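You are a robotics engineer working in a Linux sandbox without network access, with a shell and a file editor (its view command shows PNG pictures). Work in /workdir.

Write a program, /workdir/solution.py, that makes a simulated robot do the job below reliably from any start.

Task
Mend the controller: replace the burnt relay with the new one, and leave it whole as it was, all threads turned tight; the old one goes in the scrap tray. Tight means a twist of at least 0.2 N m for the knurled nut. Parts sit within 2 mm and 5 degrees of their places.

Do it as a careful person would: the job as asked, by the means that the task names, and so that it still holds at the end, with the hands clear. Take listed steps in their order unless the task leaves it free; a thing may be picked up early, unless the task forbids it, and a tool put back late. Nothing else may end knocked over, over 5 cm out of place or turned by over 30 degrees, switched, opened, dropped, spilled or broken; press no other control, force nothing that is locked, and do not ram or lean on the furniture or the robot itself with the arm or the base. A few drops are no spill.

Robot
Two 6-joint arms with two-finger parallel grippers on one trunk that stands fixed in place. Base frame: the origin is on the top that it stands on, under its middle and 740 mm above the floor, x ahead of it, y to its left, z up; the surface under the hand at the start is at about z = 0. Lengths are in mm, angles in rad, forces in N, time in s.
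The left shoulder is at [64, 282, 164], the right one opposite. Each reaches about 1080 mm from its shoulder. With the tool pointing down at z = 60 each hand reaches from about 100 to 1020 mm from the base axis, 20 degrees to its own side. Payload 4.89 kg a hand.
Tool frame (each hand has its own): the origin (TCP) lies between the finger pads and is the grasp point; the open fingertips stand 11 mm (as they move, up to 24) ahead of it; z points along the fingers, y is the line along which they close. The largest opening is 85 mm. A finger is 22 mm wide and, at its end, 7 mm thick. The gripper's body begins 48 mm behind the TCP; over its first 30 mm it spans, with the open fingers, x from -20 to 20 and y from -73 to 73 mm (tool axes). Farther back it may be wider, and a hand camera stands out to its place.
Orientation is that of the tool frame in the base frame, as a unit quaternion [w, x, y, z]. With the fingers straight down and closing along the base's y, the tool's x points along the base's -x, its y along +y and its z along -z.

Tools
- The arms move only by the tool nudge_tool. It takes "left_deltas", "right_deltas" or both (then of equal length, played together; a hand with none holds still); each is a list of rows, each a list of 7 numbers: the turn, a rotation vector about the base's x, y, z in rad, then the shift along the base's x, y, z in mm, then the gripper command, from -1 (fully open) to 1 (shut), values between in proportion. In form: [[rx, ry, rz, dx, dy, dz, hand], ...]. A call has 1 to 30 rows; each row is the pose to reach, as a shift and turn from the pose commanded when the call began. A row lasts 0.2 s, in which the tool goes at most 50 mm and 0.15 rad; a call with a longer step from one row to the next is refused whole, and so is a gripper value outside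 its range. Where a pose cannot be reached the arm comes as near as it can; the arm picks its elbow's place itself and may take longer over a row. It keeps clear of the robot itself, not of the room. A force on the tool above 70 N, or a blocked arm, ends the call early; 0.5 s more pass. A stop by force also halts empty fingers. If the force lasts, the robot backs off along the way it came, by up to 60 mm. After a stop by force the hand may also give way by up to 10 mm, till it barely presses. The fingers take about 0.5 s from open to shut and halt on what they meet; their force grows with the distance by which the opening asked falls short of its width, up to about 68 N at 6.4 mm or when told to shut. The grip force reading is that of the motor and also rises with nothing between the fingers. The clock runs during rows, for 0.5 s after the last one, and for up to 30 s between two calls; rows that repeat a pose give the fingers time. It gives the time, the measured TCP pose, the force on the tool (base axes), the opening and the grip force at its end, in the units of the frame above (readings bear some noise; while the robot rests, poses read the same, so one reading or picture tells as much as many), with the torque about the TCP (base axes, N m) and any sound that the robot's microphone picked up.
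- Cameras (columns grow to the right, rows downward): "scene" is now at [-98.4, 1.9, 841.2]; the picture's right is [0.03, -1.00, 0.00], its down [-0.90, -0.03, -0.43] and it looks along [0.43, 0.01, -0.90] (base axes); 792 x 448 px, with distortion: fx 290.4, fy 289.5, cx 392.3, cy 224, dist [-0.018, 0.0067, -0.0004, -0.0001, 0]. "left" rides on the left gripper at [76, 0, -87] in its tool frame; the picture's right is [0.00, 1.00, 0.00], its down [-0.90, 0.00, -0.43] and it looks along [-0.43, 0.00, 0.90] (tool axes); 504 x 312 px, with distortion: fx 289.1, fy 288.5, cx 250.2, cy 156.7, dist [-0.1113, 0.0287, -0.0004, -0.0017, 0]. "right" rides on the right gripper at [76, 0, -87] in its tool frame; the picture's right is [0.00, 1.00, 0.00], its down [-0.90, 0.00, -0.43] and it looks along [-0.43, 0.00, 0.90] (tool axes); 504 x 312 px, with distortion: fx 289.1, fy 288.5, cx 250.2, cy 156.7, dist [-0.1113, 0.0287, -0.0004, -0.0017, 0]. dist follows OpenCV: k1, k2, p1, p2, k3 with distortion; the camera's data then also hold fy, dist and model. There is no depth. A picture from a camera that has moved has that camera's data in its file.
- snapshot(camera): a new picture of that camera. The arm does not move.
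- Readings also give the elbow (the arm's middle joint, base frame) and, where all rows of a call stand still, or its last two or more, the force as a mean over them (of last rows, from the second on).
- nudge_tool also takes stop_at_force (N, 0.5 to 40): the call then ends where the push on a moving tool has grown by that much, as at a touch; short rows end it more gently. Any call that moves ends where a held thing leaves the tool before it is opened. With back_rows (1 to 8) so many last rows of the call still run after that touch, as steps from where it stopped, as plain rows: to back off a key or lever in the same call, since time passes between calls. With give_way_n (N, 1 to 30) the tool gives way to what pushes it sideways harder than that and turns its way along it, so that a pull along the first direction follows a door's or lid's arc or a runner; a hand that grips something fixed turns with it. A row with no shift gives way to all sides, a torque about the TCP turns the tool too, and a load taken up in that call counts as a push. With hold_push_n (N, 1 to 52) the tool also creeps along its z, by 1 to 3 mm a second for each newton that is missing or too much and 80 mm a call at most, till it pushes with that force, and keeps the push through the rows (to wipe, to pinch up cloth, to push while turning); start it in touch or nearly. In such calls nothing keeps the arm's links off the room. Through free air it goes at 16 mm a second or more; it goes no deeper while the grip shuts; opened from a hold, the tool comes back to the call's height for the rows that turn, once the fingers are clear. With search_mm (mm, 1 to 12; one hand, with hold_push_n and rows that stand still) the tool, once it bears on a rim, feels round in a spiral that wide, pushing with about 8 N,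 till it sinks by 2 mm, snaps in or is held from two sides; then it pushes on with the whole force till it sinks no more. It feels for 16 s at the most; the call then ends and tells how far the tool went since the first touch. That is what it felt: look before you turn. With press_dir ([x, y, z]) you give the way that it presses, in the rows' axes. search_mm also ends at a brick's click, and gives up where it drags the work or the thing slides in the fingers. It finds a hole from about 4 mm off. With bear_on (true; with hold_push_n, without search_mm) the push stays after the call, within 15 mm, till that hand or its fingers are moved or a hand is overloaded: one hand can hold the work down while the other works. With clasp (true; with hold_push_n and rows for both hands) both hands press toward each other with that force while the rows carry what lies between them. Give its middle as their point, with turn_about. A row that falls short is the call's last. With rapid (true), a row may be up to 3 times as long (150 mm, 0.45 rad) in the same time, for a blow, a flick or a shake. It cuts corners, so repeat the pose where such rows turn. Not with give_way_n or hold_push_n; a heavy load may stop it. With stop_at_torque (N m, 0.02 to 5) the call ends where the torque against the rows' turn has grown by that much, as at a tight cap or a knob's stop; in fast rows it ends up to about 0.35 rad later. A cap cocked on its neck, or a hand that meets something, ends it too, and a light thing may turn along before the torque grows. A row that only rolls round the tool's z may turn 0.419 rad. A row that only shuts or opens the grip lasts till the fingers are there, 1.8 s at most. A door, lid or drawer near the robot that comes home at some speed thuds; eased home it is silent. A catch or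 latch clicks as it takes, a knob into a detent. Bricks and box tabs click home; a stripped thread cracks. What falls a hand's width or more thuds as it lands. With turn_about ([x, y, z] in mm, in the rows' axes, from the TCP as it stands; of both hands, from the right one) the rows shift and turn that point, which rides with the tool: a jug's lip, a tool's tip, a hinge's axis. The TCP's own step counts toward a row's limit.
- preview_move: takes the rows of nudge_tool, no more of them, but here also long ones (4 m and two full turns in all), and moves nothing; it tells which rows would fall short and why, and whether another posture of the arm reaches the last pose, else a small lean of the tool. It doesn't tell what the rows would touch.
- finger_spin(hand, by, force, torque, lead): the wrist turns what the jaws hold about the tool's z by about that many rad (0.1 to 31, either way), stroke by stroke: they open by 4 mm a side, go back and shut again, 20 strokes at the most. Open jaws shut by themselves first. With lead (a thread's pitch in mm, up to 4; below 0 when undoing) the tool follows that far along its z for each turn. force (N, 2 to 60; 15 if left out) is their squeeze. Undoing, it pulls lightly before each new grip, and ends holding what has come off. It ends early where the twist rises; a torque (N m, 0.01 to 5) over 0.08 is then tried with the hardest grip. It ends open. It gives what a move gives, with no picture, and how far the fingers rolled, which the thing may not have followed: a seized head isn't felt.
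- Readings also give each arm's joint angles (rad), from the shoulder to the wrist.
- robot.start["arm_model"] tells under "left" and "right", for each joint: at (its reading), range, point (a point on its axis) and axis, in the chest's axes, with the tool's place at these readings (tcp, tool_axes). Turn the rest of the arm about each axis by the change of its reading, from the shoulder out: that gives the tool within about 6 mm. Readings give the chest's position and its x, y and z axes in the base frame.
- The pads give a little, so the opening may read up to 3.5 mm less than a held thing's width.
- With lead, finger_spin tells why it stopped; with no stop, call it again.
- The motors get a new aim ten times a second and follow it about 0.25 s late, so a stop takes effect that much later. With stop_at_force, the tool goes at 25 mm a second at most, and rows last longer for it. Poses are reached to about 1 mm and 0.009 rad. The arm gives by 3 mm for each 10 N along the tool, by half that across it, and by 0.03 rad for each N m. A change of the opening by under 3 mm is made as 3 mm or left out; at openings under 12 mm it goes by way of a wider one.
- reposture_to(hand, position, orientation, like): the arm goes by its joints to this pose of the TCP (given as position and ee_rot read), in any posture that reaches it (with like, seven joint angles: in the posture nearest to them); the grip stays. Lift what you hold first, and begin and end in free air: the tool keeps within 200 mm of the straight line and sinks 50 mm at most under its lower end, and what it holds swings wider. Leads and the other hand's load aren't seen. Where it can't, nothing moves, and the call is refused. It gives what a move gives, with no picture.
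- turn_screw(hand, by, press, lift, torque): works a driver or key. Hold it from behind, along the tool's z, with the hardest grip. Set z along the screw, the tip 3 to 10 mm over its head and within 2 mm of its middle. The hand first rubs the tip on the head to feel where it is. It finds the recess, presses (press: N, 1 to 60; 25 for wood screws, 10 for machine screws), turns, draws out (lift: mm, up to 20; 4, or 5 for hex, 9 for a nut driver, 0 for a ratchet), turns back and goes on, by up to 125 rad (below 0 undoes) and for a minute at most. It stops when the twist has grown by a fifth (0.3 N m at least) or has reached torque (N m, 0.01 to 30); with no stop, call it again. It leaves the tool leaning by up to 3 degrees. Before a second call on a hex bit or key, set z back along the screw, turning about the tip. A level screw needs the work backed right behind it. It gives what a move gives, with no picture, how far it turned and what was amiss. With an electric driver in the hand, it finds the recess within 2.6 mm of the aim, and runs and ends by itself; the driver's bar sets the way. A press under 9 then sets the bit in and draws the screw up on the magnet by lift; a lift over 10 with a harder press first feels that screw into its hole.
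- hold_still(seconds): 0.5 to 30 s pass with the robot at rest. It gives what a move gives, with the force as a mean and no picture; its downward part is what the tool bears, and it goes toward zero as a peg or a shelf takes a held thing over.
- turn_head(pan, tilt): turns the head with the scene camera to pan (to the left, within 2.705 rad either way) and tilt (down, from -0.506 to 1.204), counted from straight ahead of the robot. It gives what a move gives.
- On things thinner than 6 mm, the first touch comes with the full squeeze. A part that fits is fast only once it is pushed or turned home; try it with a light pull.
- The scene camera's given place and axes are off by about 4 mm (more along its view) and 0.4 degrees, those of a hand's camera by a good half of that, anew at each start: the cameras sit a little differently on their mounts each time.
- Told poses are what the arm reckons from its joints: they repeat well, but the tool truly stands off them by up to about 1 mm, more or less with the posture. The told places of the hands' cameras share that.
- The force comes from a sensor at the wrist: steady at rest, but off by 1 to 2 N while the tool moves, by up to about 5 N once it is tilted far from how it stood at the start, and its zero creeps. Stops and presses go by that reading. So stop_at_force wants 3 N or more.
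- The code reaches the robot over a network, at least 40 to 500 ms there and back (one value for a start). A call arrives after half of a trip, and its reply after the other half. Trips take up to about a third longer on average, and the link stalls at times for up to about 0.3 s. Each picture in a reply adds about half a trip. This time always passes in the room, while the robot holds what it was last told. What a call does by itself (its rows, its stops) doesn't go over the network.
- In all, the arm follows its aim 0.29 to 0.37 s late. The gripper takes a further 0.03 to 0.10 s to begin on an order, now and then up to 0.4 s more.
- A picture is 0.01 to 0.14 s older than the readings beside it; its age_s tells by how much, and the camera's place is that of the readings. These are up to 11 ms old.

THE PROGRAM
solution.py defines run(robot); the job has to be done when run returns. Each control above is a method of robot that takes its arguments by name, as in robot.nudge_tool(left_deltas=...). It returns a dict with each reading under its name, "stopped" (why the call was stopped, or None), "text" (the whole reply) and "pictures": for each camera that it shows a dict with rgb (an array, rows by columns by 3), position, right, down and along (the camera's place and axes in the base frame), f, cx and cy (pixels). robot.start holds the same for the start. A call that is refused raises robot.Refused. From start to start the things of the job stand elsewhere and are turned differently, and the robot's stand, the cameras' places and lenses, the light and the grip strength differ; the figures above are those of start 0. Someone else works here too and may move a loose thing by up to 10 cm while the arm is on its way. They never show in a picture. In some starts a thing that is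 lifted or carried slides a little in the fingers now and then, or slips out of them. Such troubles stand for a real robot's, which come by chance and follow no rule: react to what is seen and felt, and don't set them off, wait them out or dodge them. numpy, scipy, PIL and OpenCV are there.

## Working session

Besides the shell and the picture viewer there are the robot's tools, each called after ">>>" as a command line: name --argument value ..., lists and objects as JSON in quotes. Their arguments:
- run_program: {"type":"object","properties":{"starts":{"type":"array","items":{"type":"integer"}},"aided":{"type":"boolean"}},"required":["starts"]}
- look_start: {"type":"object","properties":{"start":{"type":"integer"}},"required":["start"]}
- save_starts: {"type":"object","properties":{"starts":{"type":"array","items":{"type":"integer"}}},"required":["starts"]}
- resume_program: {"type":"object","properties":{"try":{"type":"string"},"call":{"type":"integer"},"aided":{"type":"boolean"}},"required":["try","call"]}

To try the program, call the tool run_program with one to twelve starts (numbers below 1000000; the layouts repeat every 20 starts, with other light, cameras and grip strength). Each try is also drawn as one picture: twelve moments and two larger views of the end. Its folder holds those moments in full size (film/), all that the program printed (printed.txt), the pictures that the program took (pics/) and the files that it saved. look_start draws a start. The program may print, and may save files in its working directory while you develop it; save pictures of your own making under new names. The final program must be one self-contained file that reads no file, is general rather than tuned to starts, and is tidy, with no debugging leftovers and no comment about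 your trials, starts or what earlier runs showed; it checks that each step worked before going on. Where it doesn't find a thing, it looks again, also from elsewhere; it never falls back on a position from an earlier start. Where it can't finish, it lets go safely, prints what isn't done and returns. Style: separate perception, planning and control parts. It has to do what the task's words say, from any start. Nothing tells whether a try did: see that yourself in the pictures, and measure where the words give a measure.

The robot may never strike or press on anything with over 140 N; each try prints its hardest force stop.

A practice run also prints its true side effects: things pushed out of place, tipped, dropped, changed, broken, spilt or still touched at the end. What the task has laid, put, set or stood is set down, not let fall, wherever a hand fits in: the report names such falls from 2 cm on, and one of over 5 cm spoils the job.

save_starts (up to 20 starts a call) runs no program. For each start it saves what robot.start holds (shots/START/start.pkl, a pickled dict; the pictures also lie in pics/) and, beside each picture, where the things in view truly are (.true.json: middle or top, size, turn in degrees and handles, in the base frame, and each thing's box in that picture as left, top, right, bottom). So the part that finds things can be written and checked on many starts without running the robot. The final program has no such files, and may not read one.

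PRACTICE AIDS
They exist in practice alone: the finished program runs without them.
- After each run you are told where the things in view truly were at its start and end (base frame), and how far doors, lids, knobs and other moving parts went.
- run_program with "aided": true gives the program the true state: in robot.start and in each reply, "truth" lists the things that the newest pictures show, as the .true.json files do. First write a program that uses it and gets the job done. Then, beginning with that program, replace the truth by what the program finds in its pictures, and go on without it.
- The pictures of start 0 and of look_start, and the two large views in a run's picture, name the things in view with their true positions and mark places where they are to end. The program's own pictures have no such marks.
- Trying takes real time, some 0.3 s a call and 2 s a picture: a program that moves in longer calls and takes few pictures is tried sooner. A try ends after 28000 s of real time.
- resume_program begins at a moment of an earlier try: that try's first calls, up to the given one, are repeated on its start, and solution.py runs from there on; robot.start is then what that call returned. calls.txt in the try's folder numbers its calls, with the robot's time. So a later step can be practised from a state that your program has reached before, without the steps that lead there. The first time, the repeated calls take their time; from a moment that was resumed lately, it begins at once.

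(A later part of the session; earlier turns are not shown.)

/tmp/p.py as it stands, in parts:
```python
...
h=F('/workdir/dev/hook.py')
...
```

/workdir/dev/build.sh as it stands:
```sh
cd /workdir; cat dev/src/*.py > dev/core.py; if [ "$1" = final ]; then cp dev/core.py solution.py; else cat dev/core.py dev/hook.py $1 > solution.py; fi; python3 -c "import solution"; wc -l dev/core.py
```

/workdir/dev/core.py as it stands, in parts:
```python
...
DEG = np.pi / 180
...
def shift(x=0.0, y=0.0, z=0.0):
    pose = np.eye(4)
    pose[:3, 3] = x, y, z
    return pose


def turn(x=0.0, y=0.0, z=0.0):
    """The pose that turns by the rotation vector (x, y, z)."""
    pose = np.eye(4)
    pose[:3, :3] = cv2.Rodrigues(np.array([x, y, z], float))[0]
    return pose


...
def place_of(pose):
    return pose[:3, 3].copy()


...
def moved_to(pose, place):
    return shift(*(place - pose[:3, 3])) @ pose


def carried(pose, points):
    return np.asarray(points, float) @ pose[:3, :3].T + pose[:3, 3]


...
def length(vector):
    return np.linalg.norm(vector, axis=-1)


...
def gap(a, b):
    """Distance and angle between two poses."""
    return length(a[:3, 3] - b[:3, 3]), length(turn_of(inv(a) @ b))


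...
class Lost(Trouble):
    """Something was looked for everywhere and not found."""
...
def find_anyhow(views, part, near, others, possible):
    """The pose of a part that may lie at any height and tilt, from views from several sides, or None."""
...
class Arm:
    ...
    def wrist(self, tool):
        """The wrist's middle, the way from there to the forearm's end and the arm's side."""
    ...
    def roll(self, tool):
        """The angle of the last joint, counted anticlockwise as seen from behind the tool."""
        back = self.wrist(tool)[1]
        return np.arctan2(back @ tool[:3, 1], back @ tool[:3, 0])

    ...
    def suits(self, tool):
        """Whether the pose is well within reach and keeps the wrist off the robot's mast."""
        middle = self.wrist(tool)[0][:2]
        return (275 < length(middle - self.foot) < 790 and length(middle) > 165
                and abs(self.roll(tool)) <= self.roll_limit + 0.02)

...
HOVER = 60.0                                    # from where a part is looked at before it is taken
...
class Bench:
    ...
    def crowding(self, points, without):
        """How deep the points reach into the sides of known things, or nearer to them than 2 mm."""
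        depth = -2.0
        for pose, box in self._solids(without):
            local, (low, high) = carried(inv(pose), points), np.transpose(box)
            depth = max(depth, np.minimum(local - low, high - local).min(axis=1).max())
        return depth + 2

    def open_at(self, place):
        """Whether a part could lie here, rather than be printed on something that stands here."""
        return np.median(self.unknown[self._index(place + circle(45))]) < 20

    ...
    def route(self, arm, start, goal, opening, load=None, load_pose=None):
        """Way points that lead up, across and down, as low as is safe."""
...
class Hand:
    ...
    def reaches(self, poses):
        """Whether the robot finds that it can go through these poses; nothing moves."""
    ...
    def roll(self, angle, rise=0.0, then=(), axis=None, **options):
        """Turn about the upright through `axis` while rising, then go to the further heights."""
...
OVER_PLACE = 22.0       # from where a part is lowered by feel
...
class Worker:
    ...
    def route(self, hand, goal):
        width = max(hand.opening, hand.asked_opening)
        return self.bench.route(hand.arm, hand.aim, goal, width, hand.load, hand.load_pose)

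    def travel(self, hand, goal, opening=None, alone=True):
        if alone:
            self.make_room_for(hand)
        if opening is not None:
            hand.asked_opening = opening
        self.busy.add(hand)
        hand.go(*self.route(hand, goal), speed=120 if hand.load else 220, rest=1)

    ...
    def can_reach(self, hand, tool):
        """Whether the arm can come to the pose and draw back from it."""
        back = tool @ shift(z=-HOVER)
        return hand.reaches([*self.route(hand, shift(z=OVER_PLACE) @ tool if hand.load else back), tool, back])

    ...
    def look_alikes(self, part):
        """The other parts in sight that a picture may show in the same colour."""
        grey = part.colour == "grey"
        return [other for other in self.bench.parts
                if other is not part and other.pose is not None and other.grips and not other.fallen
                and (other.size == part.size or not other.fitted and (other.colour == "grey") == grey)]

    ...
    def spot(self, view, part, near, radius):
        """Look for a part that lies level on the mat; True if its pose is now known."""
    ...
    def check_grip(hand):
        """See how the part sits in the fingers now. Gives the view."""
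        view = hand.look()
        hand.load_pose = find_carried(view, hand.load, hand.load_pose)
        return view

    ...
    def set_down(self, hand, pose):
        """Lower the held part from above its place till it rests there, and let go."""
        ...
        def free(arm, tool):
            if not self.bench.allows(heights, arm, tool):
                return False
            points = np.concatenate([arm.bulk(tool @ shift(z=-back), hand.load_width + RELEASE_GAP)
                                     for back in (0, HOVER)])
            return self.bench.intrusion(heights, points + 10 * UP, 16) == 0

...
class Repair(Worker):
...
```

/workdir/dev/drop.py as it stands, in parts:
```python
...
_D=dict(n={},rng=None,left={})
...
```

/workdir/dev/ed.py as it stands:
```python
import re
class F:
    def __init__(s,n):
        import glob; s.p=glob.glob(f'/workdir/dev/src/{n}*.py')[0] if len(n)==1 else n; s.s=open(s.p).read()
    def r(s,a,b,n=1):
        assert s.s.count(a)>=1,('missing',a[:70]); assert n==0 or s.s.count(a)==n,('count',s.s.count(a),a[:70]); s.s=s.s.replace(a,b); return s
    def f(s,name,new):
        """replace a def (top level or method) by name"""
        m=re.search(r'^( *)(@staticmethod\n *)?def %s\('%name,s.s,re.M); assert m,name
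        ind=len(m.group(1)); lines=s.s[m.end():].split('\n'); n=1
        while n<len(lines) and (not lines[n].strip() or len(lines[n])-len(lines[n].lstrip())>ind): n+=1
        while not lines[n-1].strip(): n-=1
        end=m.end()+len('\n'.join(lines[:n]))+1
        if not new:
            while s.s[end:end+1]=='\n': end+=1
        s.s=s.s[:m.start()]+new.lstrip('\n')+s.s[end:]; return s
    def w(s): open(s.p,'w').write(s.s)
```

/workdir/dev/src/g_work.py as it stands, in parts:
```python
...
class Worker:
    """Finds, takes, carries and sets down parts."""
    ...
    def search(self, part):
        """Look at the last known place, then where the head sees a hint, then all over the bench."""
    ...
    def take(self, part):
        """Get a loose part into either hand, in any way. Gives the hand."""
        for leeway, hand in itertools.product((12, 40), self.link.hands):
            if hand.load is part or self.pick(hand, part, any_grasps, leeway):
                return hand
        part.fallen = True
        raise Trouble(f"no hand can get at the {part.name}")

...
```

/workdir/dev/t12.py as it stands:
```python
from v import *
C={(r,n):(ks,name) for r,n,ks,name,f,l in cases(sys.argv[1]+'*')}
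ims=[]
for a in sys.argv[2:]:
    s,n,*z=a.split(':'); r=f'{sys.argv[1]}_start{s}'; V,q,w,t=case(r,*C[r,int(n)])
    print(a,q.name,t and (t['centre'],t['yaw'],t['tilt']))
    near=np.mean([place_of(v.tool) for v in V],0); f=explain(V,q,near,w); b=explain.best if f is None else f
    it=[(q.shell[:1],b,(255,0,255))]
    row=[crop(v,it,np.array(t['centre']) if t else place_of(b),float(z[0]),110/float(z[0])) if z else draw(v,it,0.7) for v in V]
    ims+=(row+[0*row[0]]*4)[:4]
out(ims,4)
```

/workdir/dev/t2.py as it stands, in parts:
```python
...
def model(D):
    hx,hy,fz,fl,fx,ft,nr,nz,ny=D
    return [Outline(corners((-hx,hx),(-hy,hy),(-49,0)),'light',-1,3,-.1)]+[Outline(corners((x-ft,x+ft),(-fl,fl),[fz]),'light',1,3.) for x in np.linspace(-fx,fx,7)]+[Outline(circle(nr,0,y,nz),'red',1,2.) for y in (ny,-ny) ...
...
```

View /workdir/dev/out.png

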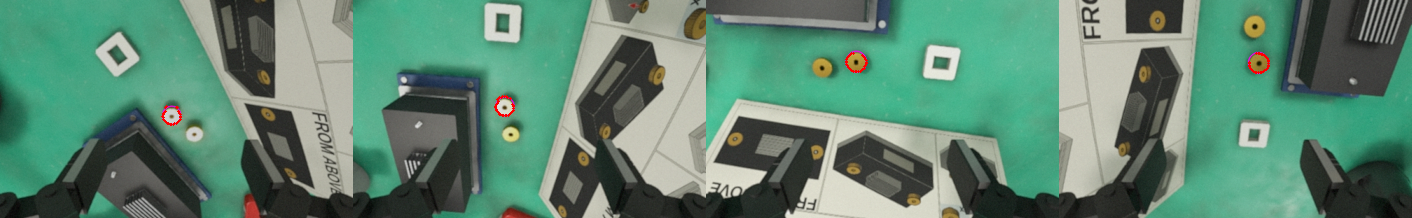

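```bash
cd /workdir; f(){ sed -E 's/ +/ /g; s/\[ /[/g; s/stopped in row . \(.* changed by as.*/TOUCH/; s/ e \[.*\] w/ w/' | cut -c1-120; }; sed -n '/STEP stand_up/,/STEP take_off_nut/p' runs/032_start20/log.txt | grep -E "TROUBLE|find_anyhow|find new|set_opening" | f; echo; sed -n '/old relay slipped/,/STEP plug/p' runs/032_start52/log.txt | grep -E "TROUBLE|find_anyhow|find old|set_opening|feel<grasp|T burnt" | f;  echo; sed -n '/bar slipped/,/STEP/p' runs/032_start52/log.txt | grep -E "TROUBLE|find_anyhow|find old|set_opening|feel<grasp|T hold" | f | head -12
```

```text
 find new relay [155.9 71. 14. ] r[33.9 107.2 107.2]
 find new relay [155.4 71.2 14. ] r[35.2 106.3 106.3]
C 68.3 set_opening<close_on<grasp l [155.3 71.2 34.8] w 28.1 
C 86.8 set_opening<release<set_down l [410.8 -99.7 34.6] w 40.3 
 find new relay [409.8 -100.1 14. ] r[78.6 -52.2 -52.2]
C 104.5 set_opening<close_on<grasp l [396.8 -104.9 29.8] w 28.1 
TROUBLE the new relay slipped out of the fingers
 find_anyhow new relay None
 find new relay [444.4 -110.4 14. ] r[89.9 5.3 5.3]
 find new relay [444.7 -110.3 14. ] r[89.9 4.5 4.5]
 find new relay None
 find new relay [444.6 -110.2 14. ] r[89.9 4.6 4.6]
 find new relay None
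C 167.3 set_opening<close_on<grasp l [446.6 -126.2 28.9] w 28.1 
C 181.8 set_opening<release<set_down l [416.1 -170.9 28.9] w 40.3 
 find new relay [428.9 -161.5 14. ] r[82.7 -42. -42. ]
C 194.9 set_opening<close_on<grasp l [424.1 -164.1 34.1] w 28.1 
C 208.3 set_opening<release<set_down l [385. -204. 34.] w 40.3 
 find new relay [389.7 -200.6 14. ] r[82.7 -42.1 -42.1]
C 220.6 set_opening<close_on<grasp l [389.5 -200.1 34.7] w 28.1 
C 233.9 set_opening<release<set_down l [428.8 -239.7 34.4] w 40.3 
 find new relay [429.2 -239.9 14. ] r[71.8 -65.3 -65.3]
C 246.0 set_opening<close_on<grasp l [429.7 -240.1 34.9] w 28.1 
C 259.4 set_opening<release<set_down l [391.1 -280.4 34.7] w 40.3 
TROUBLE the left hand cannot get at the new relay
 find new relay [389.8 -280.1 14. ] r[71.7 -65.4 -65.4]
 find new relay [390.3 -280.2 14. ] r[71.7 -65.4 -65.4]
C 278.1 set_opening<close_on<grasp l [389.5 -279.8 34.8] w 28.1 
C 292.6 set_opening<release<set_down l [389.2 -120.3 34.9] w 40.3 
 find new relay [389.6 -119.8 14. ] r[82.4 -43. -43. ]
C 305.1 set_opening<close_on<grasp l [389.3 -119.5 34.5] w 28.1 
C 318.5 set_opening<release<set_down l [388.8 -60.5 34.3] w 40.3 
 find new relay [388.5 -60.1 14. ] r[88.4 -19.8 -19.8]
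C 336.2 set_opening<close_on<grasp l [383.2 -72.4 30. ] w 28.1 
C 354.9 set_opening<release<set_down l [402.7 -74.2 35. ] w 40.3 
 find new relay [409.3 -60.2 21. ] r[0. 0. -25.1]

TROUBLE the old relay slipped out of the fingers
 T burnt relay [320.0, 60.0, 49.0] -90.0 1 [31.0, 66.0]
 find_anyhow old relay None
 find old relay [294.6 62.6 14. ] r[-63.4 -72.9 -63.4]
 find old relay [290.4 118.6 21. ] r[-0. -0. -91.]
 find old relay None
 find old relay None
 find_anyhow old relay None
 find old relay None
 find old relay None
 find old relay None
 find old relay None
 find old relay None
 find_anyhow old relay None
 find old relay None
 find old relay None
 find old relay None
 find old relay None
 find old relay None
 find_anyhow old relay None
 find old relay None
 find old relay None
 find old relay None
 find old relay None
 find old relay None
 find_anyhow old relay None
 find old relay None
 find old relay None
 find old relay None
 find_anyhow old relay None
 find old relay None
 find old relay None
 find old relay None
 find old relay None
 find old relay None
 find_anyhow old relay None
 find old relay None
 find old relay None
 find old relay None
 find old relay None
 find old relay None
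 find_anyhow old relay None
 find old relay None
 find old relay None
 find old relay None
 find old relay None
 find old relay None
 find old relay None
 find_anyhow old relay None
 find old relay None
 find old relay None
 find old relay None
 find old relay None
 find old relay None
 find_anyhow old relay [319.9 60.7 52.8] r[0.9 0. 179.9] tilt 1
TROUBLE the old relay does not lie level
 find_anyhow old relay None
 find old relay None
 find old relay [317.7 62.3 14. ] r[1.3 126.7 126.7]
 find old relay None
 find old relay None
 find_anyhow old relay None
 find old relay [316.8 66.5 14. ] r[-69.2 -69.3 -69.2]
 find old relay None
C 812.9 feel<grasp<pick l [317.6 66.7 45.6] w 42.8 TOUCH
TROUBLE the fingers met something on the way to the old relay
 find_anyhow old relay None
 find old relay [295.4 65.1 14. ] r[1.6 126.6 126.6]
 find old relay None
 find old relay [318.3 58.9 14. ] r[90. -0.2 -0.2]
 find old relay None
C 855.8 feel<grasp<pick l [318.7 52.9 45.4] w 43.6 TOUCH
TROUBLE the fingers met something on the way to the old relay
 find_anyhow old relay None
 find old relay [320.6 66.6 14. ] r[-69. -69.5 -69. ]
 find old relay None
 find old relay [317. 59.1 14. ] r[70.5 -68.5 70.5]
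 find old relay None
C 898.8 feel<grasp<pick l [316.5 65.2 45.7] w 43.2 TOUCH
TROUBLE the fingers met something on the way to the old relay
 find_anyhow old relay [319.8 60.7 52.6] r[0.5 0.4 90.1] tilt 1
C 936.1 feel<grasp<pick l [320.4 60. 72.8] w 38.2 
C 937.4 set_opening<close_on<grasp l [320.6 60. 73. ] w 28.1 
 T burnt relay [320.0, 60.0, 48.0] -90.0 2 [31.0, 66.0]
 T burnt relay [190.0, -80.0, 39.0] -90.0 1 [21.0, 56.0]
C 949.6 set_opening<release<set_down l [189.7 -80.3 42. ] w 40.7 
 T burnt relay [189.0, -80.0, 17.0] -90.0 0 [0.0, 34.0]
 find_anyhow old relay [189.2 -79.9 20.7] r[0.2 0.2 0.3] tilt 0
 find old relay None
 find old relay None
 find_anyhow old relay [189.1 -79.9 20.9] r[0.1 0.1 0.5] tilt 0
 find old relay [192.4 -81. 13. ] r[180. 0.3 0. ]
C 1022.3 feel<grasp<pick l [193.1 -81.2 34.3] w 42.8 
C 1023.8 set_opening<close_on<grasp l [192.8 -80.2 33.3] w 28.1 
 T burnt relay [189.0, -81.0, 17.0] -90.0 1 [0.0, 34.0]
 T burnt relay [310.0, -225.0, 43.0] -90.0 1 [26.0, 60.0]
C 1035.7 set_opening<release<set_down l [313.2 -224.9 37.3] w 40.3 
 T burnt relay [310.0, -225.0, 21.0] -90.0 0 [4.0, 38.0]

TROUBLE the bar slipped out of the fingers
 T hold-down bar [402.0, 112.0, 5.0] -94.0 0 [0.0, 10.0]
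 find_anyhow bar [402. 112. 5.] r[0.1 1.8 -4.1] tilt 2
C 1200.9 feel<grasp<pick l [402.1 111.8 33.1] w 33.5 TOUCH
TROUBLE the fingers met something on the way to the bar
 find_anyhow bar [402.4 112. 5.2] r[-0. -0.4 -4.1] tilt 0
C 1244.9 feel<grasp<pick l [406.2 156.7 27.3] w 32.8 TOUCH
C 1247.2 set_opening<close_on<grasp l [405.7 156.9 28.7] w 18.0 
 T hold-down bar [403.0, 112.0, 5.0] -94.0 0 [0.0, 10.0]
 T hold-down bar [450.0, 140.0, 27.0] -94.0 0 [22.0, 32.0]
C 1258.0 set_opening<release<set_down l [452.4 185.3 28.7] w 29.5 
 T hold-down bar [449.0, 140.0, 5.0] -94.0 0 [0.0, 10.0]
```

```bash
cd /workdir/dev; sed -n '/STEP stand_up/,/STEP take_off_nut/p' ../runs/032_start20/log.txt | grep PREVIEW | sed -E 's/.*\(row [0-9]+: //; s/; short.*//' | sort | uniq -c; cat t16.py; cat > x4.py <<'E'
from ed import F
F('d').r('def find_anyhow(views, part, near, others, possible):','def find_anyhow(views, part, near, likely, others, possible):').r('''    if not rough:
        return None
    guesses = [pose @ turn(y=roll * DEG) for pose in rough for roll in range(0, 180, 30)]
''','''    if not rough + likely:
        return None
    guesses = likely + [pose @ turn(y=roll * DEG) for pose in rough for roll in range(0, 180, 30)]
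''').w()
F('g').r('''        pose = find_anyhow(views, part, near, self.look_alikes(part), self.bench.was_clear)
''','''        likely = [] if part.pose is None else [part.pose]
        likely += [self.bench.controller @ part.seat @ shift(z=z) for z in (0, 8) if part.seat is not None]
        pose = find_anyhow(views, part, near, likely, self.look_alikes(part), self.bench.was_clear)
''').r('any(self.spot(v, part, place, 40) for v in views)','any(self.spot(v, part, place, 110) for v in views)'
).r('self.bench.open_at(place_of(pose)) and','self.bench.bare_at(place_of(pose), part) and').w()
F('e').r('''    def was_clear(''','''    def bare_at(self, place, part):
        """Whether the part could lie on the mat here."""
        return self.open_at(place) and self.crowding([(*place[:2], 2)], part) < 2

    def was_clear(''').r('min((self.forearm ** 2 + span ** 2 - self.upper_arm ** 2) / (2 * self.forearm * span), 1)','np.clip((self.forearm ** 2 + span ** 2 - self.upper_arm ** 2) / (2 * self.forearm * span), -1, 1)').w()
E
python x4.py; bash build.sh; python t12.py 032 52:0:60 52:9:60 52:11:60
```

```text
      5 the arm would meet the other arm
from v import *
import time
# all find_anyhow cases: one line each
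bf=core.best_fit; last={}
def b(*a,**k):
    r=bf(*a,**k); last['r']=r; f=sys._getframe(1); last['m']=f.f_locals['merit'](r) if 'merit' in f.f_locals else 0; return r
core.best_fit=b
only=sys.argv[2:]
for r,n,ks,name,first,l in cases(sys.argv[1]+'*'):
    key=f'{r.split("start")[1]}:{n}'
    if only and key not in only and name.split()[-1] not in only: continue
    if key.startswith('2:') and n>15: continue
    V,q,w,t=case(r,ks,name); near=np.mean([place_of(v.tool) for v in V],0); last.clear(); t0=time.time()
    ok=w.spot_anyhow(V,q,near); p,s=last.get('r',(np.eye(4),0)); c=carried(p,dict(lid=(0,0,9),relay=(0,0,-4)).get(name.split()[-1],(0,0,0)))
    tilt=np.arccos(p[2,2].clip(-1,1))/DEG
    if ok and t and length(c-t['centre'])<2.5 and last['m']>1.02 and (abs(tilt-t['tilt'])<5 or name=='bar'): continue
    print(key,name[:5],len(V),'OK' if ok else '--','%.2f %.2f'%(s,last.get('m',0)),'err %.0f'%length(c-t['centre']) if t else c.round(),'t%.0f/%s'%(tilt,t and t['tilt']),'yaw %.0f/%.0f'%(bearing(-p[:3,1])/DEG,t['yaw']) if t and name=='lid' else '','d%.0f'%length(near[:2]-t['centre'][:2]) if t else '')
1992 dev/core.py
52:0:60 old relay ([320.0, 60.0, 49.0], -90.0, 1)
  rough [328.1  67.9  27.8] z [ 0.9  9.5 -3. ] y [-1.  -2.9 -9.5] 0.50 146
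  rough [320.   67.4  14. ] z [ 0.5 10.  -0.4] y [ -0.4  -0.4 -10. ] 0.48 85
  rough [324.9  78.3  43.2] z [-1.  -8.9  4.5] y [-0.1  4.6  8.9] 0.45 64
  rough [332.5  51.3  16. ] z [ 7.1  6.8 -2. ] y [-1.5 -1.3 -9.8] 0.43 27
  best [320.4  74.8  48.2] z [ 0.1  9.6 -2.9] y [-10.   -0.   -0.5] 0.60Traceback (most recent call last):
  File "/workdir/dev/t12.py", line 5, in <module>
    s,n,*z=a.split(':'); r=f'{sys.argv[1]}_start{s}'; V,q,w,t=case(r,*C[r,int(n)])
                                                              ~~~~^^^^^^^^^^^^^^^^
  File "/workdir/dev/v.py", line 69, in case
    q=[p for p in parts if p.name==name and p.fallen][0]
      ~~~~~~~~~~~~~~~~~~~~~~~~~~~~~~~~~~~~~~~~~~~~~~~^^^
IndexError: list index out of range
```

View /workdir/dev/out.png

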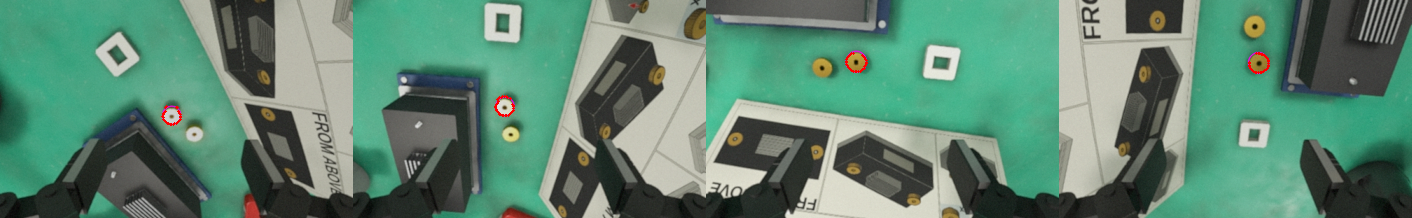

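```bash
cd /workdir/dev; python - <<'E'
from ed import F
F('/workdir/dev/v.py').r("q=[p for p in parts if p.name==name and p.fallen][0]","q=([p for p in parts if p.name==name and p.fallen] or [p for p in parts if p.name==name and not p.fitted])[0]\n    if q.legs and (name!='new relay' or not parts[3].fitted): q.seat=shift(z=45)").w()
E
python t12.py 032 52:0:60 52:9:60 52:14:60 2>&1 | grep -v rough
```

```text
52:0:60 old relay ([320.0, 60.0, 49.0], -90.0, 1)
  best [319.6  60.6  51.7] z [ 0.2 -0.  10. ] y [10.   0.  -0.2] 0.89
52:9:60 old relay ([320.0, 60.0, 49.0], -90.0, 1)
  best [319.9  60.7  52.8] z [ 0.1  0.  10. ] y [ -0. -10.   0.] 0.93
52:14:60 old relay ([320.0, 60.0, 49.0], -90.0, 1)
  best [319.8  60.7  52.6] z [ 0.1 -0.  10. ] y [-10.   -0.    0.1] 0.84
```

View /workdir/dev/out.png

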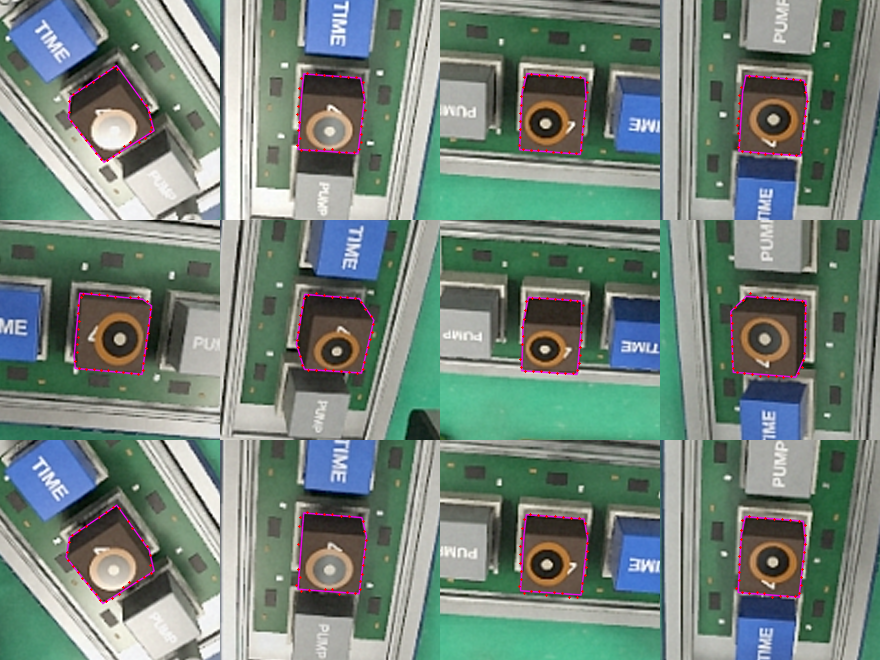

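```bash
cd /workdir/dev; cat > x5.py <<'E'
from ed import F
F('e').r('''        self.awkward += 12 * np.maximum(110 - self.cells[..., 0], 0)
''','''        self.awkward += 12 * np.maximum(110 - self.cells[..., 0], 0) + np.maximum(-self.cells[..., 1], 0)
''').r('''        self.roll_limit = model["range"][6][1] - 0.17
''','''        self.roll_limit = model["range"][6][1] - 0.17
        # the wrist keeps this far from the mast, the other arm's foot and its own
        self.pillars = [(np.zeros(2), 165), (self.foot * [1, -1], 250), (self.foot, 275)]
''').f('suits','''    def suits(self, tool):
        """Whether the pose is well within reach and keeps the wrist off the robot itself."""
        middle = self.wrist(tool)[0][:2]
        return (all(length(middle - pillar) > radius for pillar, radius in self.pillars)
                and length(middle - self.foot) < 790 and abs(self.roll(tool)) <= self.roll_limit + 0.02)
''').r('''        for middle, radius in ((np.zeros(2), 175), (arm.foot, 285)):
            out = arm.wrist(tool)[0][:2] - middle
            tool = shift(*out * max(radius / length(out) - 1, 0)) @ tool
''','''        for pillar, radius in arm.pillars:
            out = arm.wrist(tool)[0][:2] - pillar
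            tool = shift(*out * max((radius + 10) / length(out) - 1, 0)) @ tool
''').w()
F('g').f('can_reach','''    def can_reach(self, hand, tool):
        """Whether the arm can come to the pose, draw back from it and rise."""
        back = tool @ shift(z=-HOVER)
        way_in = self.route(hand, shift(z=OVER_PLACE) @ tool if hand.load else back)
        return hand.reaches([*way_in, tool, back, shift(z=max(200 - back[2, 3], 0)) @ back])
''').r('''            if (sum(gap(pose, other)[0] < 50 for other in refused) < 3 and free(hand.arm, tool)
                    and any(free(self.left.arm, grasp) for _, grasp in next_grasps(replace(part, pose=pose)))):
                if self.can_reach(hand, tool):
                    self.travel(hand, shift(z=OVER_PLACE) @ tool)
                    self.check_grip(hand)
                    return self.set_down(hand, pose)
                refused.append(pose)
''','''            if sum(gap(pose, other)[0] < 50 for other in refused) > 2 or not free(hand.arm, tool):
                continue
            later = [grasp for _, grasp in next_grasps(replace(part, pose=pose)) if free(self.left.arm, grasp)]
            if not later:
                continue
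            if self.can_reach(hand, tool) and any(hand is self.right or self.can_reach(hand, g) for g in later[:3]):
                self.travel(hand, shift(z=OVER_PLACE) @ tool)
                self.check_grip(hand)
                return self.set_down(hand, pose)
            refused.append(pose)
''').w()
E
python x5.py; bash build.sh; (time python t16.py 032) 2>&1 | tail -40
```

```text
1998 dev/core.py
20:0 new r 4 -- 0.57 0.80 err 167 t100/90  d35
42:0 old r 4 OK 0.77 0.96 err 6 t88/0  d3
45:0 new r 4 -- 0.32 0.61 err 304 t78/90  d299
45:1 new r 4 -- 0.34 0.62 err 306 t86/90  d333
45:2 new r 4 -- 0.33 0.63 err 146 t22/90  d200
45:3 new r 4 -- 0.38 0.67 err 335 t6/90  d348
46:0 new r 2 OK 0.96 1.11 [306. -60. 120.] t41/None  
48:0 nut 4 OK 0.94 1.06 err 3 t2/0  d2
52:1 old r 4 OK 0.82 0.99 err 1 t0/1  d69
52:2 old r 4 -- 0.83 0.89 err 75 t95/1  d312
52:3 old r 4 -- 0.52 0.76 err 439 t54/1  d316
52:4 old r 2 OK 0.90 0.97 err 9 t9/1  d269
52:5 old r 4 OK 0.84 0.97 err 1 t2/1  d137
52:8 old r 4 -- 0.34 0.45 err 436 t149/1  d285
52:13 old r 4 OK 0.83 0.99 err 1 t1/1  d4
52:14 old r 4 OK 0.84 1.00 err 1 t1/1  d5
52:20 nut 4 OK 0.96 1.19 [473. -22.   6.] t179/None  
54:0 nut 4 -- 0.87 0.89 err 2 t2/0  d48

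real	5m10.958s
user	5m2.509s
sys	0m1.178s
```

```bash
cd /workdir/dev; for s in 42 46 48; do echo == $s; KEEP=1 W=110 ./L 032_start$s find_anyhow 18 3 | grep -v look_around; done; python t12.py 032 20:0 42:0 46:0 2>&1 | grep -v xxx
```

```text
== 42
 T knurled nut [320.0, 132.0, 78.0] -9.0 0 [71.0, 85.0]
 T knurled nut [320.0, -12.0, 78.0] -40.0 0 [71.0, 85.0]
 fit refine [320.6 -11.9 78.] r[0. 0. -0.3] 1.00
STEP inspect 830.4 cpu 10
C 834.8 travel<pick<take l [438.7 114.6 105.7] e [0.2 0.2 0.1] F [0.8 -1.7 -0.1] w 42.9 
P v059 left pick<take<scrap_burnt_relay
 find old relay None
C 838.4 travel<look_over<look_for l [423.8 114.3 170.3] e [0.3 -0.1 0.3] F [0.3 -1.8 0.3] w 85.1 
P v060 left look_over<look_for<found_at
 find old relay None
 find_anyhow old relay None
 find old relay [438.3 113.6 21.] r[0. 0. -0.6]
C 870.3 travel<pick<take l [438.4 113.5 102.2] e [0.1 -0.1 0.6] F [0.4 -1.7 0.5] w 43.3 
P v065 left pick<take<scrap_burnt_relay
== 46
 PREVIEW 14 [0. 0. 2.7 -65.1 -103.5 60. -1.] left hand would fall short: row 3, 4, 5, 6, 7, 8, 9, 10, 11, 12, 
 PREVIEW 16 [0. 0. 3.1 -34.3 -100.6 60. -1.] left hand would fall short: row 3, 4, 5, 6, 7, 8, 9, 10, 11, 12, 
 PREVIEW 16 [0. 0. 3.1 -104.3 20.6 60. -1.] left hand would fall short: row 3, 4, 5, 6, 7, 8, 9, 10, 11, 12, 1
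 PREVIEW 17 [0. 0. 3.6 -7.6 -84.9 60. -1.] left hand would fall short: row 3, 4, 5, 6, 7, 8, 9, 10, 11, 12, 13
 PREVIEW 17 [0. 0. 3.6 -122.2 -4.6 60. -1.] left hand would fall short: row 3, 4, 5, 6, 7, 8, 9, 10, 11, 12, 1
 PREVIEW 14 [0. 0. 2.7 -121. -38.2 60. -1.] left hand would fall short: row 3, 4, 5, 6, 7, 8, 9, 10, 11, 12, 1
 PREVIEW 16 [0. 0. 3.1 -112.6 -65. 60. -1.] left hand would fall short: row 3, 4, 5, 6, 7, 8, 9, 10, 11, 12, 1
 PREVIEW 17 [0. 0. 3.6 -93.6 -85.7 60. -1.] left hand would fall short: row 3, 4, 5, 6, 7, 8, 9, 10, 11, 12, 1
 PREVIEW 9 [0. 0. -1.1 -44. -41.1 60. -1.] left hand would fall short: row 3, 4, 5, 6, 7, 8, 9 (row 3: the arm
 PREVIEW 9 [0. 0. -1.1 -84.2 -98.4 60. -1.] left hand would fall short: row 3, 4, 5, 6, 7, 8, 9 (row 3: the ar
 PREVIEW 9 [0. 0. -1.1 -3. -69.8 60. -1.] left hand would fall short: row 8, 9 (row 8: the arm would meet the 
 PREVIEW 20 [0. 0. 4.3 -55. -47.4 60. -1.] left hand would fall short: row 3, 4, 5, 6, 7, 8, 9, 10, 11, 12, 13
 PREVIEW 9 [0. 0. -1.1 -3.9 16.2 60. -1.] left hand would fall short: row 5, 6, 7, 8, 9 (row 5: the arm would 
 PREVIEW 10 [-0. -0. -1.6 -109.4 -80.5 60. -1.] left hand would fall short: row 2, 3, 4, 5, 6, 7, 8, 9, 10 (ro
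 PREVIEW 9 [0. 0. -1.1 -101.3 -1. 60. -1.] left hand would fall short: row 2, 3, 4, 5, 6, 7, 8, 9 (row 2: the 
 PREVIEW 20 [0. 0. 4.3 14.7 -41.3 60. -1.] left hand would fall short: row 3, 4, 5, 6, 7, 8, 9, 10, 11, 12, 13
 find_anyhow new relay None
 find new relay None
 find new relay None
C 83.8 travel<look_over<look_for l [183.1 149.4 170.1] e [-0.2 0. 0.1] F [-0.5 0.6 0.] w 85.3 
== 48
 T finned lid [270.0, 60.0, 55.0] -90.0 0 [22.0, 89.0]
 T knurled nut [270.0, 132.0, 78.0] 134.0 0 [71.0, 85.0]
 fit refine [270.1 132. 78.] r[0. 0. -0.1] 1.00
STEP screw_on 634.6 cpu 9
C 638.4 travel<pick<fetch l [370.1 -200.7 86.] e [0.1 -0.7 0.3] F [-1.1 0.5 -0.1] w 40.7 
P v051 left pick<fetch<start_nut
 find nut None
C 641.3 travel<look_over<look_for l [377.4 -187. 170.] e [-0.1 0. 0.] F [-1.1 -0.9 -0.1] w 85.1 
P v052 left look_over<look_for<found_at
 find nut None
 find_anyhow nut [369.4 -199.8 4.6] r[1.4 0.5 25.8] tilt 2
C 661.6 travel<pick<fetch l [369.3 -199.9 86.] e [-0.1 -0.1 0.3] F [-1.1 0.1 -0.1] w 40.0 
P v057 left pick<fetch<start_nut
 find nut [369.3 -200.3 7.] r[0. 0. 34.7]
20:0 new relay ([444.0, -106.0, 14.0], 105.0, 90)
  rough [313.4  -9.3  20.4] z [-9.6 -0.3  2.6] y [ 0.8 -9.8  1.8] 0.54 71
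  rough [311.   -8.8  35.3] z [ 8.4 -5.4  0.9] y [-0.3  1.3  9.9] 0.51 78
  rough [314.6   6.1  24. ] z [-3.6 -1.2 -9.2] y [-0.2  9.9 -1.2] 0.47 31
  rough [311.  -11.4  51.2] z [-5.9  7.4 -3.3] y [ 4.2 -0.7 -9. ] 0.47 34
  best [308.2 -12.4   7.8] z [-0.3 -9.8 -1.7] y [-9.4  0.9 -3.4] 0.57
42:0 old relay ([439.0, 115.0, 21.0], -90.0, 0)
  rough [345.7 142.6  32.3] z [10.   0.7  0.5] y [ 0.8 -9.9 -1. ] 0.60 51
  rough [347.5 139.1  16. ] z [3.1 9.4 1.1] y [-9.2  3.3 -2.2] 0.60 31
  rough [352.7 126.7  23.8] z [8.9 2.  4.2] y [ 1.3 -9.7  1.9] 0.60 36
  rough [369.2  94.6  26.7] z [-9.7  0.8  2.2] y [-1.1 -9.8 -1.4] 0.60 42
  best [438.4 114.4  24.1] z [10.  -0.1  0.3] y [ 0.1 10.  -0. ] 0.77
46:0 new relay None
  rough [303.4  -6.1  65.3] z [ 2.7 -2.7  9.3] y [-9.5  0.5  2.9] 0.30 8
  rough [305.2 -26.8  78.3] z [1.2 8.4 5.2] y [ 9.8 -0.2 -2. ] 0.29 16
  rough [308.1 -12.5  85. ] z [1.3 9.7 2.2] y [ 9.6 -0.7 -2.5] 0.29 16
  rough [299.5  -7.8  50.3] z [1.7 8.9 4.2] y [-9.3  0.   3.7] 0.28 2
  best [305.7 -57.2 122.6] z [0.3 6.5 7.6] y [-3.4  7.2 -6.1] 0.96
```

View /workdir/dev/out.png

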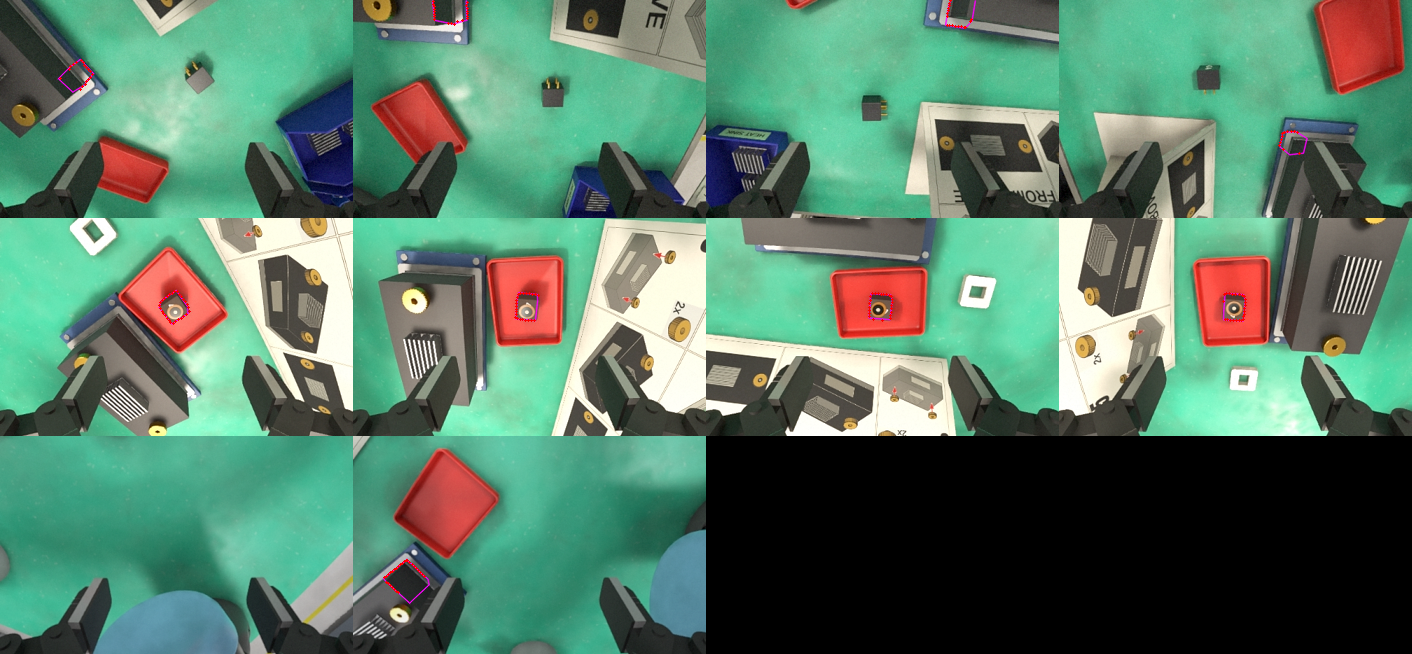

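```bash
cd /workdir/dev; cat > x6.py <<'E'
from ed import F
F('h').r('(36, 50, 14)','(36, 50, 18)').w()
F('d').r('''        return found[1] + np.mean([(mask * area).sum() / (area.sum() + 1) for mask, area in zip(masks, covered)]) / 2
''','''        colour = np.mean([(mask * area).sum() / (area.sum() + 1) for mask, area in zip(masks, covered)])
        return (found[1] + colour / 2) * (sum(area.sum() > 200 for area in covered) > 1)
''').w()
F('g').r('''                and (other.size == part.size or not other.fitted and (other.colour == "grey") == grey)]''','''                and (other.colour == "grey") == grey]''').w()
F('/workdir/dev/drop.py').r("SEED=1; PROB=0.5; KINDS=('nut','lid','bar','relay')","SEED=2; PROB=1; KINDS=('relay',)\n_steps1=Repair.steps\nRepair.steps=lambda s:_steps1(s)[:2]").r('step/(130 if over else 900)','step/(40 if abs(c[0])<35 and abs(c[1])<75 else 90000)').s
import shutil; s=F('/workdir/dev/drop.py').r("SEED=1; PROB=0.5; KINDS=('nut','lid','bar','relay')","""SEED=2; PROB=1; KINDS=('relay',)
_steps1=Repair.steps
def _carry(s):
    if not _D.get('done'):
        _D['done']=1; s.search(s.new); h=s.take(s.new)
        for y in (_D['rng'].uniform(-70,70),-80,80,-80): s.travel(h,moved_to(h.aim,carried(s.controller,(0,y,135))))
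Repair.steps=lambda s:[_steps1(s)[0],('c',partial(_carry,s))]
_s0=Worker.look_for
def _lf(s,*a):
    _D['c']=_D.get('c',0)+_D.get('done',0)
    if _D['c']>7: raise Lost('enough')
    return _s0(s,*a)
Worker.look_for=_lf
""").r('step/(130 if over else 900)','step/(40 if abs(c[0])<35 and abs(c[1])<75 else 90000)').s
open('/workdir/dev/drop2.py','w').write(s)
E
python x6.py; sed -n '/def look_alikes/,/^$/p' src/g_work.py; bash build.sh dev/drop2.py
```

```text
    def look_alikes(self, part):
        """The other parts in sight that a picture may show in the same colour."""
        grey = part.colour == "grey"
        return [other for other in self.bench.parts
                if other is not part and other.pose is not None and other.grips and not other.fallen
                and (other.colour == "grey") == grey]

1999 dev/core.py
```

```bash
cd /workdir/dev; python - <<'E'
from ed import F
F('g').f('look_alikes','''    def look_alikes(self, part):
        """The other parts in sight that a picture may show in the same colour."""
        def is_alike(other):
            in_sight = not other.fitted or other.name == "lid"
            return other.size == part.size or in_sight and (other.colour == "grey") == (part.colour == "grey")

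        return [other for other in self.bench.parts
                if other is not part and other.pose is not None and other.grips and not other.fallen and is_alike(other)]
''').w()
E
bash build.sh dev/drop2.py
```

```text
2001 dev/core.py
```

>>> run_program --starts '[8,10,3,4]' --aided true

```text
start 8: the program ran to its end; ended at 84 s after 49 calls; force stops 0; side effects: none; picture: runs/033_start8/film.png
truly, at the start (base frame, mm): finned lid middle [270.0, 60.0, 56.0], turned -90.0 degrees; new relay middle [373.0, 333.0, 14.0], turned -141.0 degrees; knurled nut middle [270.0, 132.0, 78.0], turned -90.0 degrees; knurled nut middle [270.0, -12.0, 78.0], turned -90.0 degrees; scrap tray top [250.0, -171.0, 4.0], turned -99.0 degrees; parts bin middle [590.0, -305.0, 35.0], turned -91.0 degrees; heat sink middle [619.0, -305.0, 14.0], turned -92.0 degrees; heat sink middle [560.0, -306.0, 14.0], turned -91.0 degrees; capacitor middle [588.0, -429.0, 23.0], turned -87.0 degrees; leaflet middle [546.0, -6.0, 133.0], turned -92.0 degrees; capacitor middle [545.0, -428.0, 23.0], turned -88.0 degrees; parts bin middle [590.0, -450.0, 35.0], turned -88.0 degrees; capacitor middle [590.0, -474.0, 23.0], turned -88.0 degrees; capacitor middle [547.0, -474.0, 23.0], turned -90.0 degrees; tray middle [990.0, 420.0, 71.0], turned 90.0 degrees
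truly, at the end (base frame, mm): finned lid middle [270.0, 60.0, 56.0], turned -90.0 degrees; new relay middle [430.0, 153.0, 14.0], turned 50.0 degrees; knurled nut middle [270.0, 132.0, 78.0], turned -90.0 degrees; knurled nut middle [270.0, -12.0, 78.0], turned -90.0 degrees; scrap tray top [250.0, -171.0, 4.0], turned -99.0 degrees; capacitor middle [547.0, -474.0, 23.0], turned -90.0 degrees; capacitor middle [545.0, -428.0, 23.0], turned -88.0 degrees; capacitor middle [590.0, -474.0, 23.0], turned -88.0 degrees; capacitor middle [588.0, -429.0, 23.0], turned -87.0 degrees; parts bin middle [590.0, -450.0, 35.0], turned -88.0 degrees; heat sink middle [560.0, -306.0, 14.0], turned -91.0 degrees; parts bin middle [590.0, -305.0, 35.0], turned -91.0 degrees; heat sink middle [619.0, -305.0, 14.0], turned -92.0 degrees
The relay is replaced and the controller is closed and tight.

start 10: the program ran to its end; ended at 110 s after 50 calls; force stops 0; side effects: none; picture: runs/033_start10/film.png
truly, at the start (base frame, mm): finned lid middle [270.0, 60.0, 56.0], turned -90.0 degrees; new relay middle [378.0, 42.0, 14.0], turned -159.0 degrees; knurled nut middle [270.0, 132.0, 78.0], turned -90.0 degrees; knurled nut middle [270.0, -12.0, 78.0], turned -90.0 degrees; scrap tray top [348.0, -167.0, 4.0], turned -107.0 degrees; leaflet middle [554.0, 131.0, 133.0], turned -95.0 degrees; parts bin middle [590.0, -305.0, 35.0], turned -91.0 degrees; heat sink middle [560.0, -306.0, 14.0], turned -91.0 degrees; heat sink middle [619.0, -305.0, 14.0], turned -92.0 degrees; scrap tray middle [348.0, -167.0, 11.0], turned -107.0 degrees; capacitor middle [545.0, -428.0, 23.0], turned -88.0 degrees; capacitor middle [588.0, -428.0, 23.0], turned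 -87.0 degrees; parts bin middle [590.0, -450.0, 35.0], turned -88.0 degrees; controller base middle [270.0, 60.0, 44.0], turned -90.0 degrees; capacitor middle [547.0, -474.0, 23.0], turned -90.0 degrees; capacitor middle [590.0, -473.0, 23.0], turned -88.0 degrees
truly, at the end (base frame, mm): finned lid middle [270.0, 60.0, 56.0], turned -90.0 degrees; new relay middle [394.0, 57.0, 14.0], turned 108.0 degrees; knurled nut middle [270.0, 132.0, 78.0], turned -90.0 degrees; knurled nut middle [270.0, -12.0, 78.0], turned -90.0 degrees; scrap tray top [348.0, -167.0, 4.0], turned -107.0 degrees; capacitor middle [547.0, -474.0, 23.0], turned -90.0 degrees; capacitor middle [545.0, -428.0, 23.0], turned -88.0 degrees; capacitor middle [590.0, -473.0, 23.0], turned -88.0 degrees; capacitor middle [588.0, -428.0, 23.0], turned -87.0 degrees; parts bin middle [590.0, -450.0, 35.0], turned -88.0 degrees; heat sink middle [560.0, -306.0, 14.0], turned -91.0 degrees; parts bin middle [590.0, -305.0, 35.0], turned -91.0 degrees; heat sink middle [619.0, -305.0, 14.0], turned -92.0 degrees
The relay is replaced and the controller is closed and tight.

start 3: the program ran to its end; ended at 216 s after 123 calls; force stops 0; side effects: none; picture: runs/033_start3/film.png
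truly, at the start (base frame, mm): finned lid middle [320.0, 110.0, 56.0], turned -90.0 degrees; new relay middle [428.0, 80.0, 14.0], turned -179.0 degrees; knurled nut middle [320.0, 182.0, 78.0], turned -90.0 degrees; knurled nut middle [320.0, 38.0, 78.0], turned -90.0 degrees; scrap tray top [392.0, -162.0, 4.0], turned -115.0 degrees; leaflet middle [596.0, 182.0, 133.0], turned -85.0 degrees; heat sink middle [610.0, -256.0, 14.0], turned -91.0 degrees; parts bin middle [640.0, -255.0, 35.0], turned -91.0 degrees; heat sink middle [669.0, -255.0, 14.0], turned -92.0 degrees; scrap tray middle [392.0, -162.0, 11.0], turned -115.0 degrees; capacitor middle [595.0, -378.0, 23.0], turned -88.0 degrees; capacitor middle [638.0, -378.0, 23.0], turned -87.0 degrees; parts bin middle [640.0, -400.0, 35.0], turned -88.0 degrees; capacitor middle [597.0, -424.0, 23.0], turned -90.0 degrees; capacitor middle [640.0, -423.0, 23.0], turned -88.0 degrees
truly, at the end (base frame, mm): finned lid middle [320.0, 110.0, 56.0], turned -90.0 degrees; new relay middle [332.0, 99.0, 103.0], turned -3.0 degrees; knurled nut middle [320.0, 182.0, 78.0], turned -90.0 degrees; knurled nut middle [320.0, 38.0, 78.0], turned -90.0 degrees; scrap tray top [392.0, -162.0, 4.0], turned -115.0 degrees; capacitor middle [597.0, -424.0, 23.0], turned -90.0 degrees; capacitor middle [595.0, -378.0, 23.0], turned -88.0 degrees; capacitor middle [640.0, -423.0, 23.0], turned -88.0 degrees; parts bin middle [640.0, -400.0, 35.0], turned -88.0 degrees; capacitor middle [638.0, -378.0, 23.0], turned -87.0 degrees
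Giving up: enough. Not done: c.

start 4: the program ran to its end; ended at 91 s after 49 calls; force stops 0; side effects: none; picture: runs/033_start4/film.png
truly, at the start (base frame, mm): finned lid middle [320.0, 110.0, 56.0], turned -90.0 degrees; new relay middle [471.0, 261.0, 14.0], turned 28.0 degrees; knurled nut middle [320.0, 182.0, 78.0], turned -90.0 degrees; knurled nut middle [320.0, 38.0, 78.0], turned -90.0 degrees; scrap tray top [333.0, -191.0, 4.0], turned -71.0 degrees; leaflet middle [640.0, 214.0, 133.0], turned -88.0 degrees; heat sink middle [610.0, -256.0, 14.0], turned -91.0 degrees; parts bin middle [640.0, -255.0, 35.0], turned -91.0 degrees; heat sink middle [669.0, -255.0, 14.0], turned -92.0 degrees; scrap tray middle [333.0, -191.0, 11.0], turned -71.0 degrees; capacitor middle [595.0, -378.0, 23.0], turned -88.0 degrees; capacitor middle [638.0, -379.0, 23.0], turned -87.0 degrees; parts bin middle [640.0, -400.0, 35.0], turned -88.0 degrees; capacitor middle [597.0, -424.0, 23.0], turned -90.0 degrees; controller base middle [320.0, 110.0, 44.0], turned -90.0 degrees; capacitor middle [640.0, -424.0, 23.0], turned -88.0 degrees
truly, at the end (base frame, mm): finned lid middle [320.0, 110.0, 56.0], turned -90.0 degrees; new relay middle [455.0, 142.0, 14.0], turned 28.0 degrees; knurled nut middle [320.0, 182.0, 78.0], turned -90.0 degrees; knurled nut middle [320.0, 38.0, 78.0], turned -90.0 degrees; scrap tray top [333.0, -191.0, 4.0], turned -71.0 degrees; capacitor middle [597.0, -424.0, 23.0], turned -90.0 degrees; capacitor middle [595.0, -378.0, 23.0], turned -88.0 degrees; capacitor middle [640.0, -424.0, 23.0], turned -88.0 degrees; parts bin middle [640.0, -400.0, 35.0], turned -88.0 degrees; capacitor middle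 [638.0, -379.0, 23.0], turned -87.0 degrees
The relay is replaced and the controller is closed and tight.
```

```bash
cd /workdir/dev; ./D 033; python t12.py 033 3:0:80 3:1:80 2>&1 | cut -c1-100
```

```text
== 033_start3
 new relay [14 -10 128]: FNone !a pose was out of reach FNone FNone FNone FNone !enough
== 033_start4
 new relay [-0 -10 128]: !a move was stopped: held thing
== 033_start8
 new relay [26 72 129]: F[426 149 14]t91
== 033_start10
 new relay [28 -7 114]: F[395 52 12]t90
3:0:80 new relay ([332.0, 99.0, 103.0], -3.0, 90)
  rough [502.4  85.9  63.4] z [ 2.8  2.3 -9.3] y [ 8.9 -4.4  1.6] 0.50 66
  rough [506.8  69.6  57.7] z [ 8.8 -3.1  3.6] y [2.1 9.3 2.9] 0.47 33
  rough [493.5  76.5  73.6] z [ 9.2 -1.6  3.6] y [0.3 9.4 3.4] 0.44 112
  rough [494.7 168.   65.6] z [ 4.1  1.6 -9. ] y [ 7.6 -6.   2.5] 0.41 48
  best [517.2 178.1  41.8] z [ 7.9 -4.5  4.1] y [-1.6  5.   8.5] 0.35
3:1:80 new relay ([332.0, 99.0, 103.0], -3.0, 90)
  rough [505.6  76.6  63.9] z [ 3.3  0.9 -9.4] y [ 6.9 -7.   1.8] 0.48 71
  rough [495.8  81.9  75. ] z [ 2.8  2.6 -9.2] y [ 9.1 -3.8  1.7] 0.44 109
  rough [499.4  64.7  71.7] z [ 3.2  2.7 -9.1] y [ 8.9 -4.2  1.9] 0.41 66
  rough [497.4 165.7  61.7] z [-3.2 -9.4 -1. ] y [-1.6 -0.5  9.9] 0.40 39
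  best [498.5 162.8  64.9] z [9.1 1.2 3.9] y [-3.6 -2.   9.1] 0.32
```

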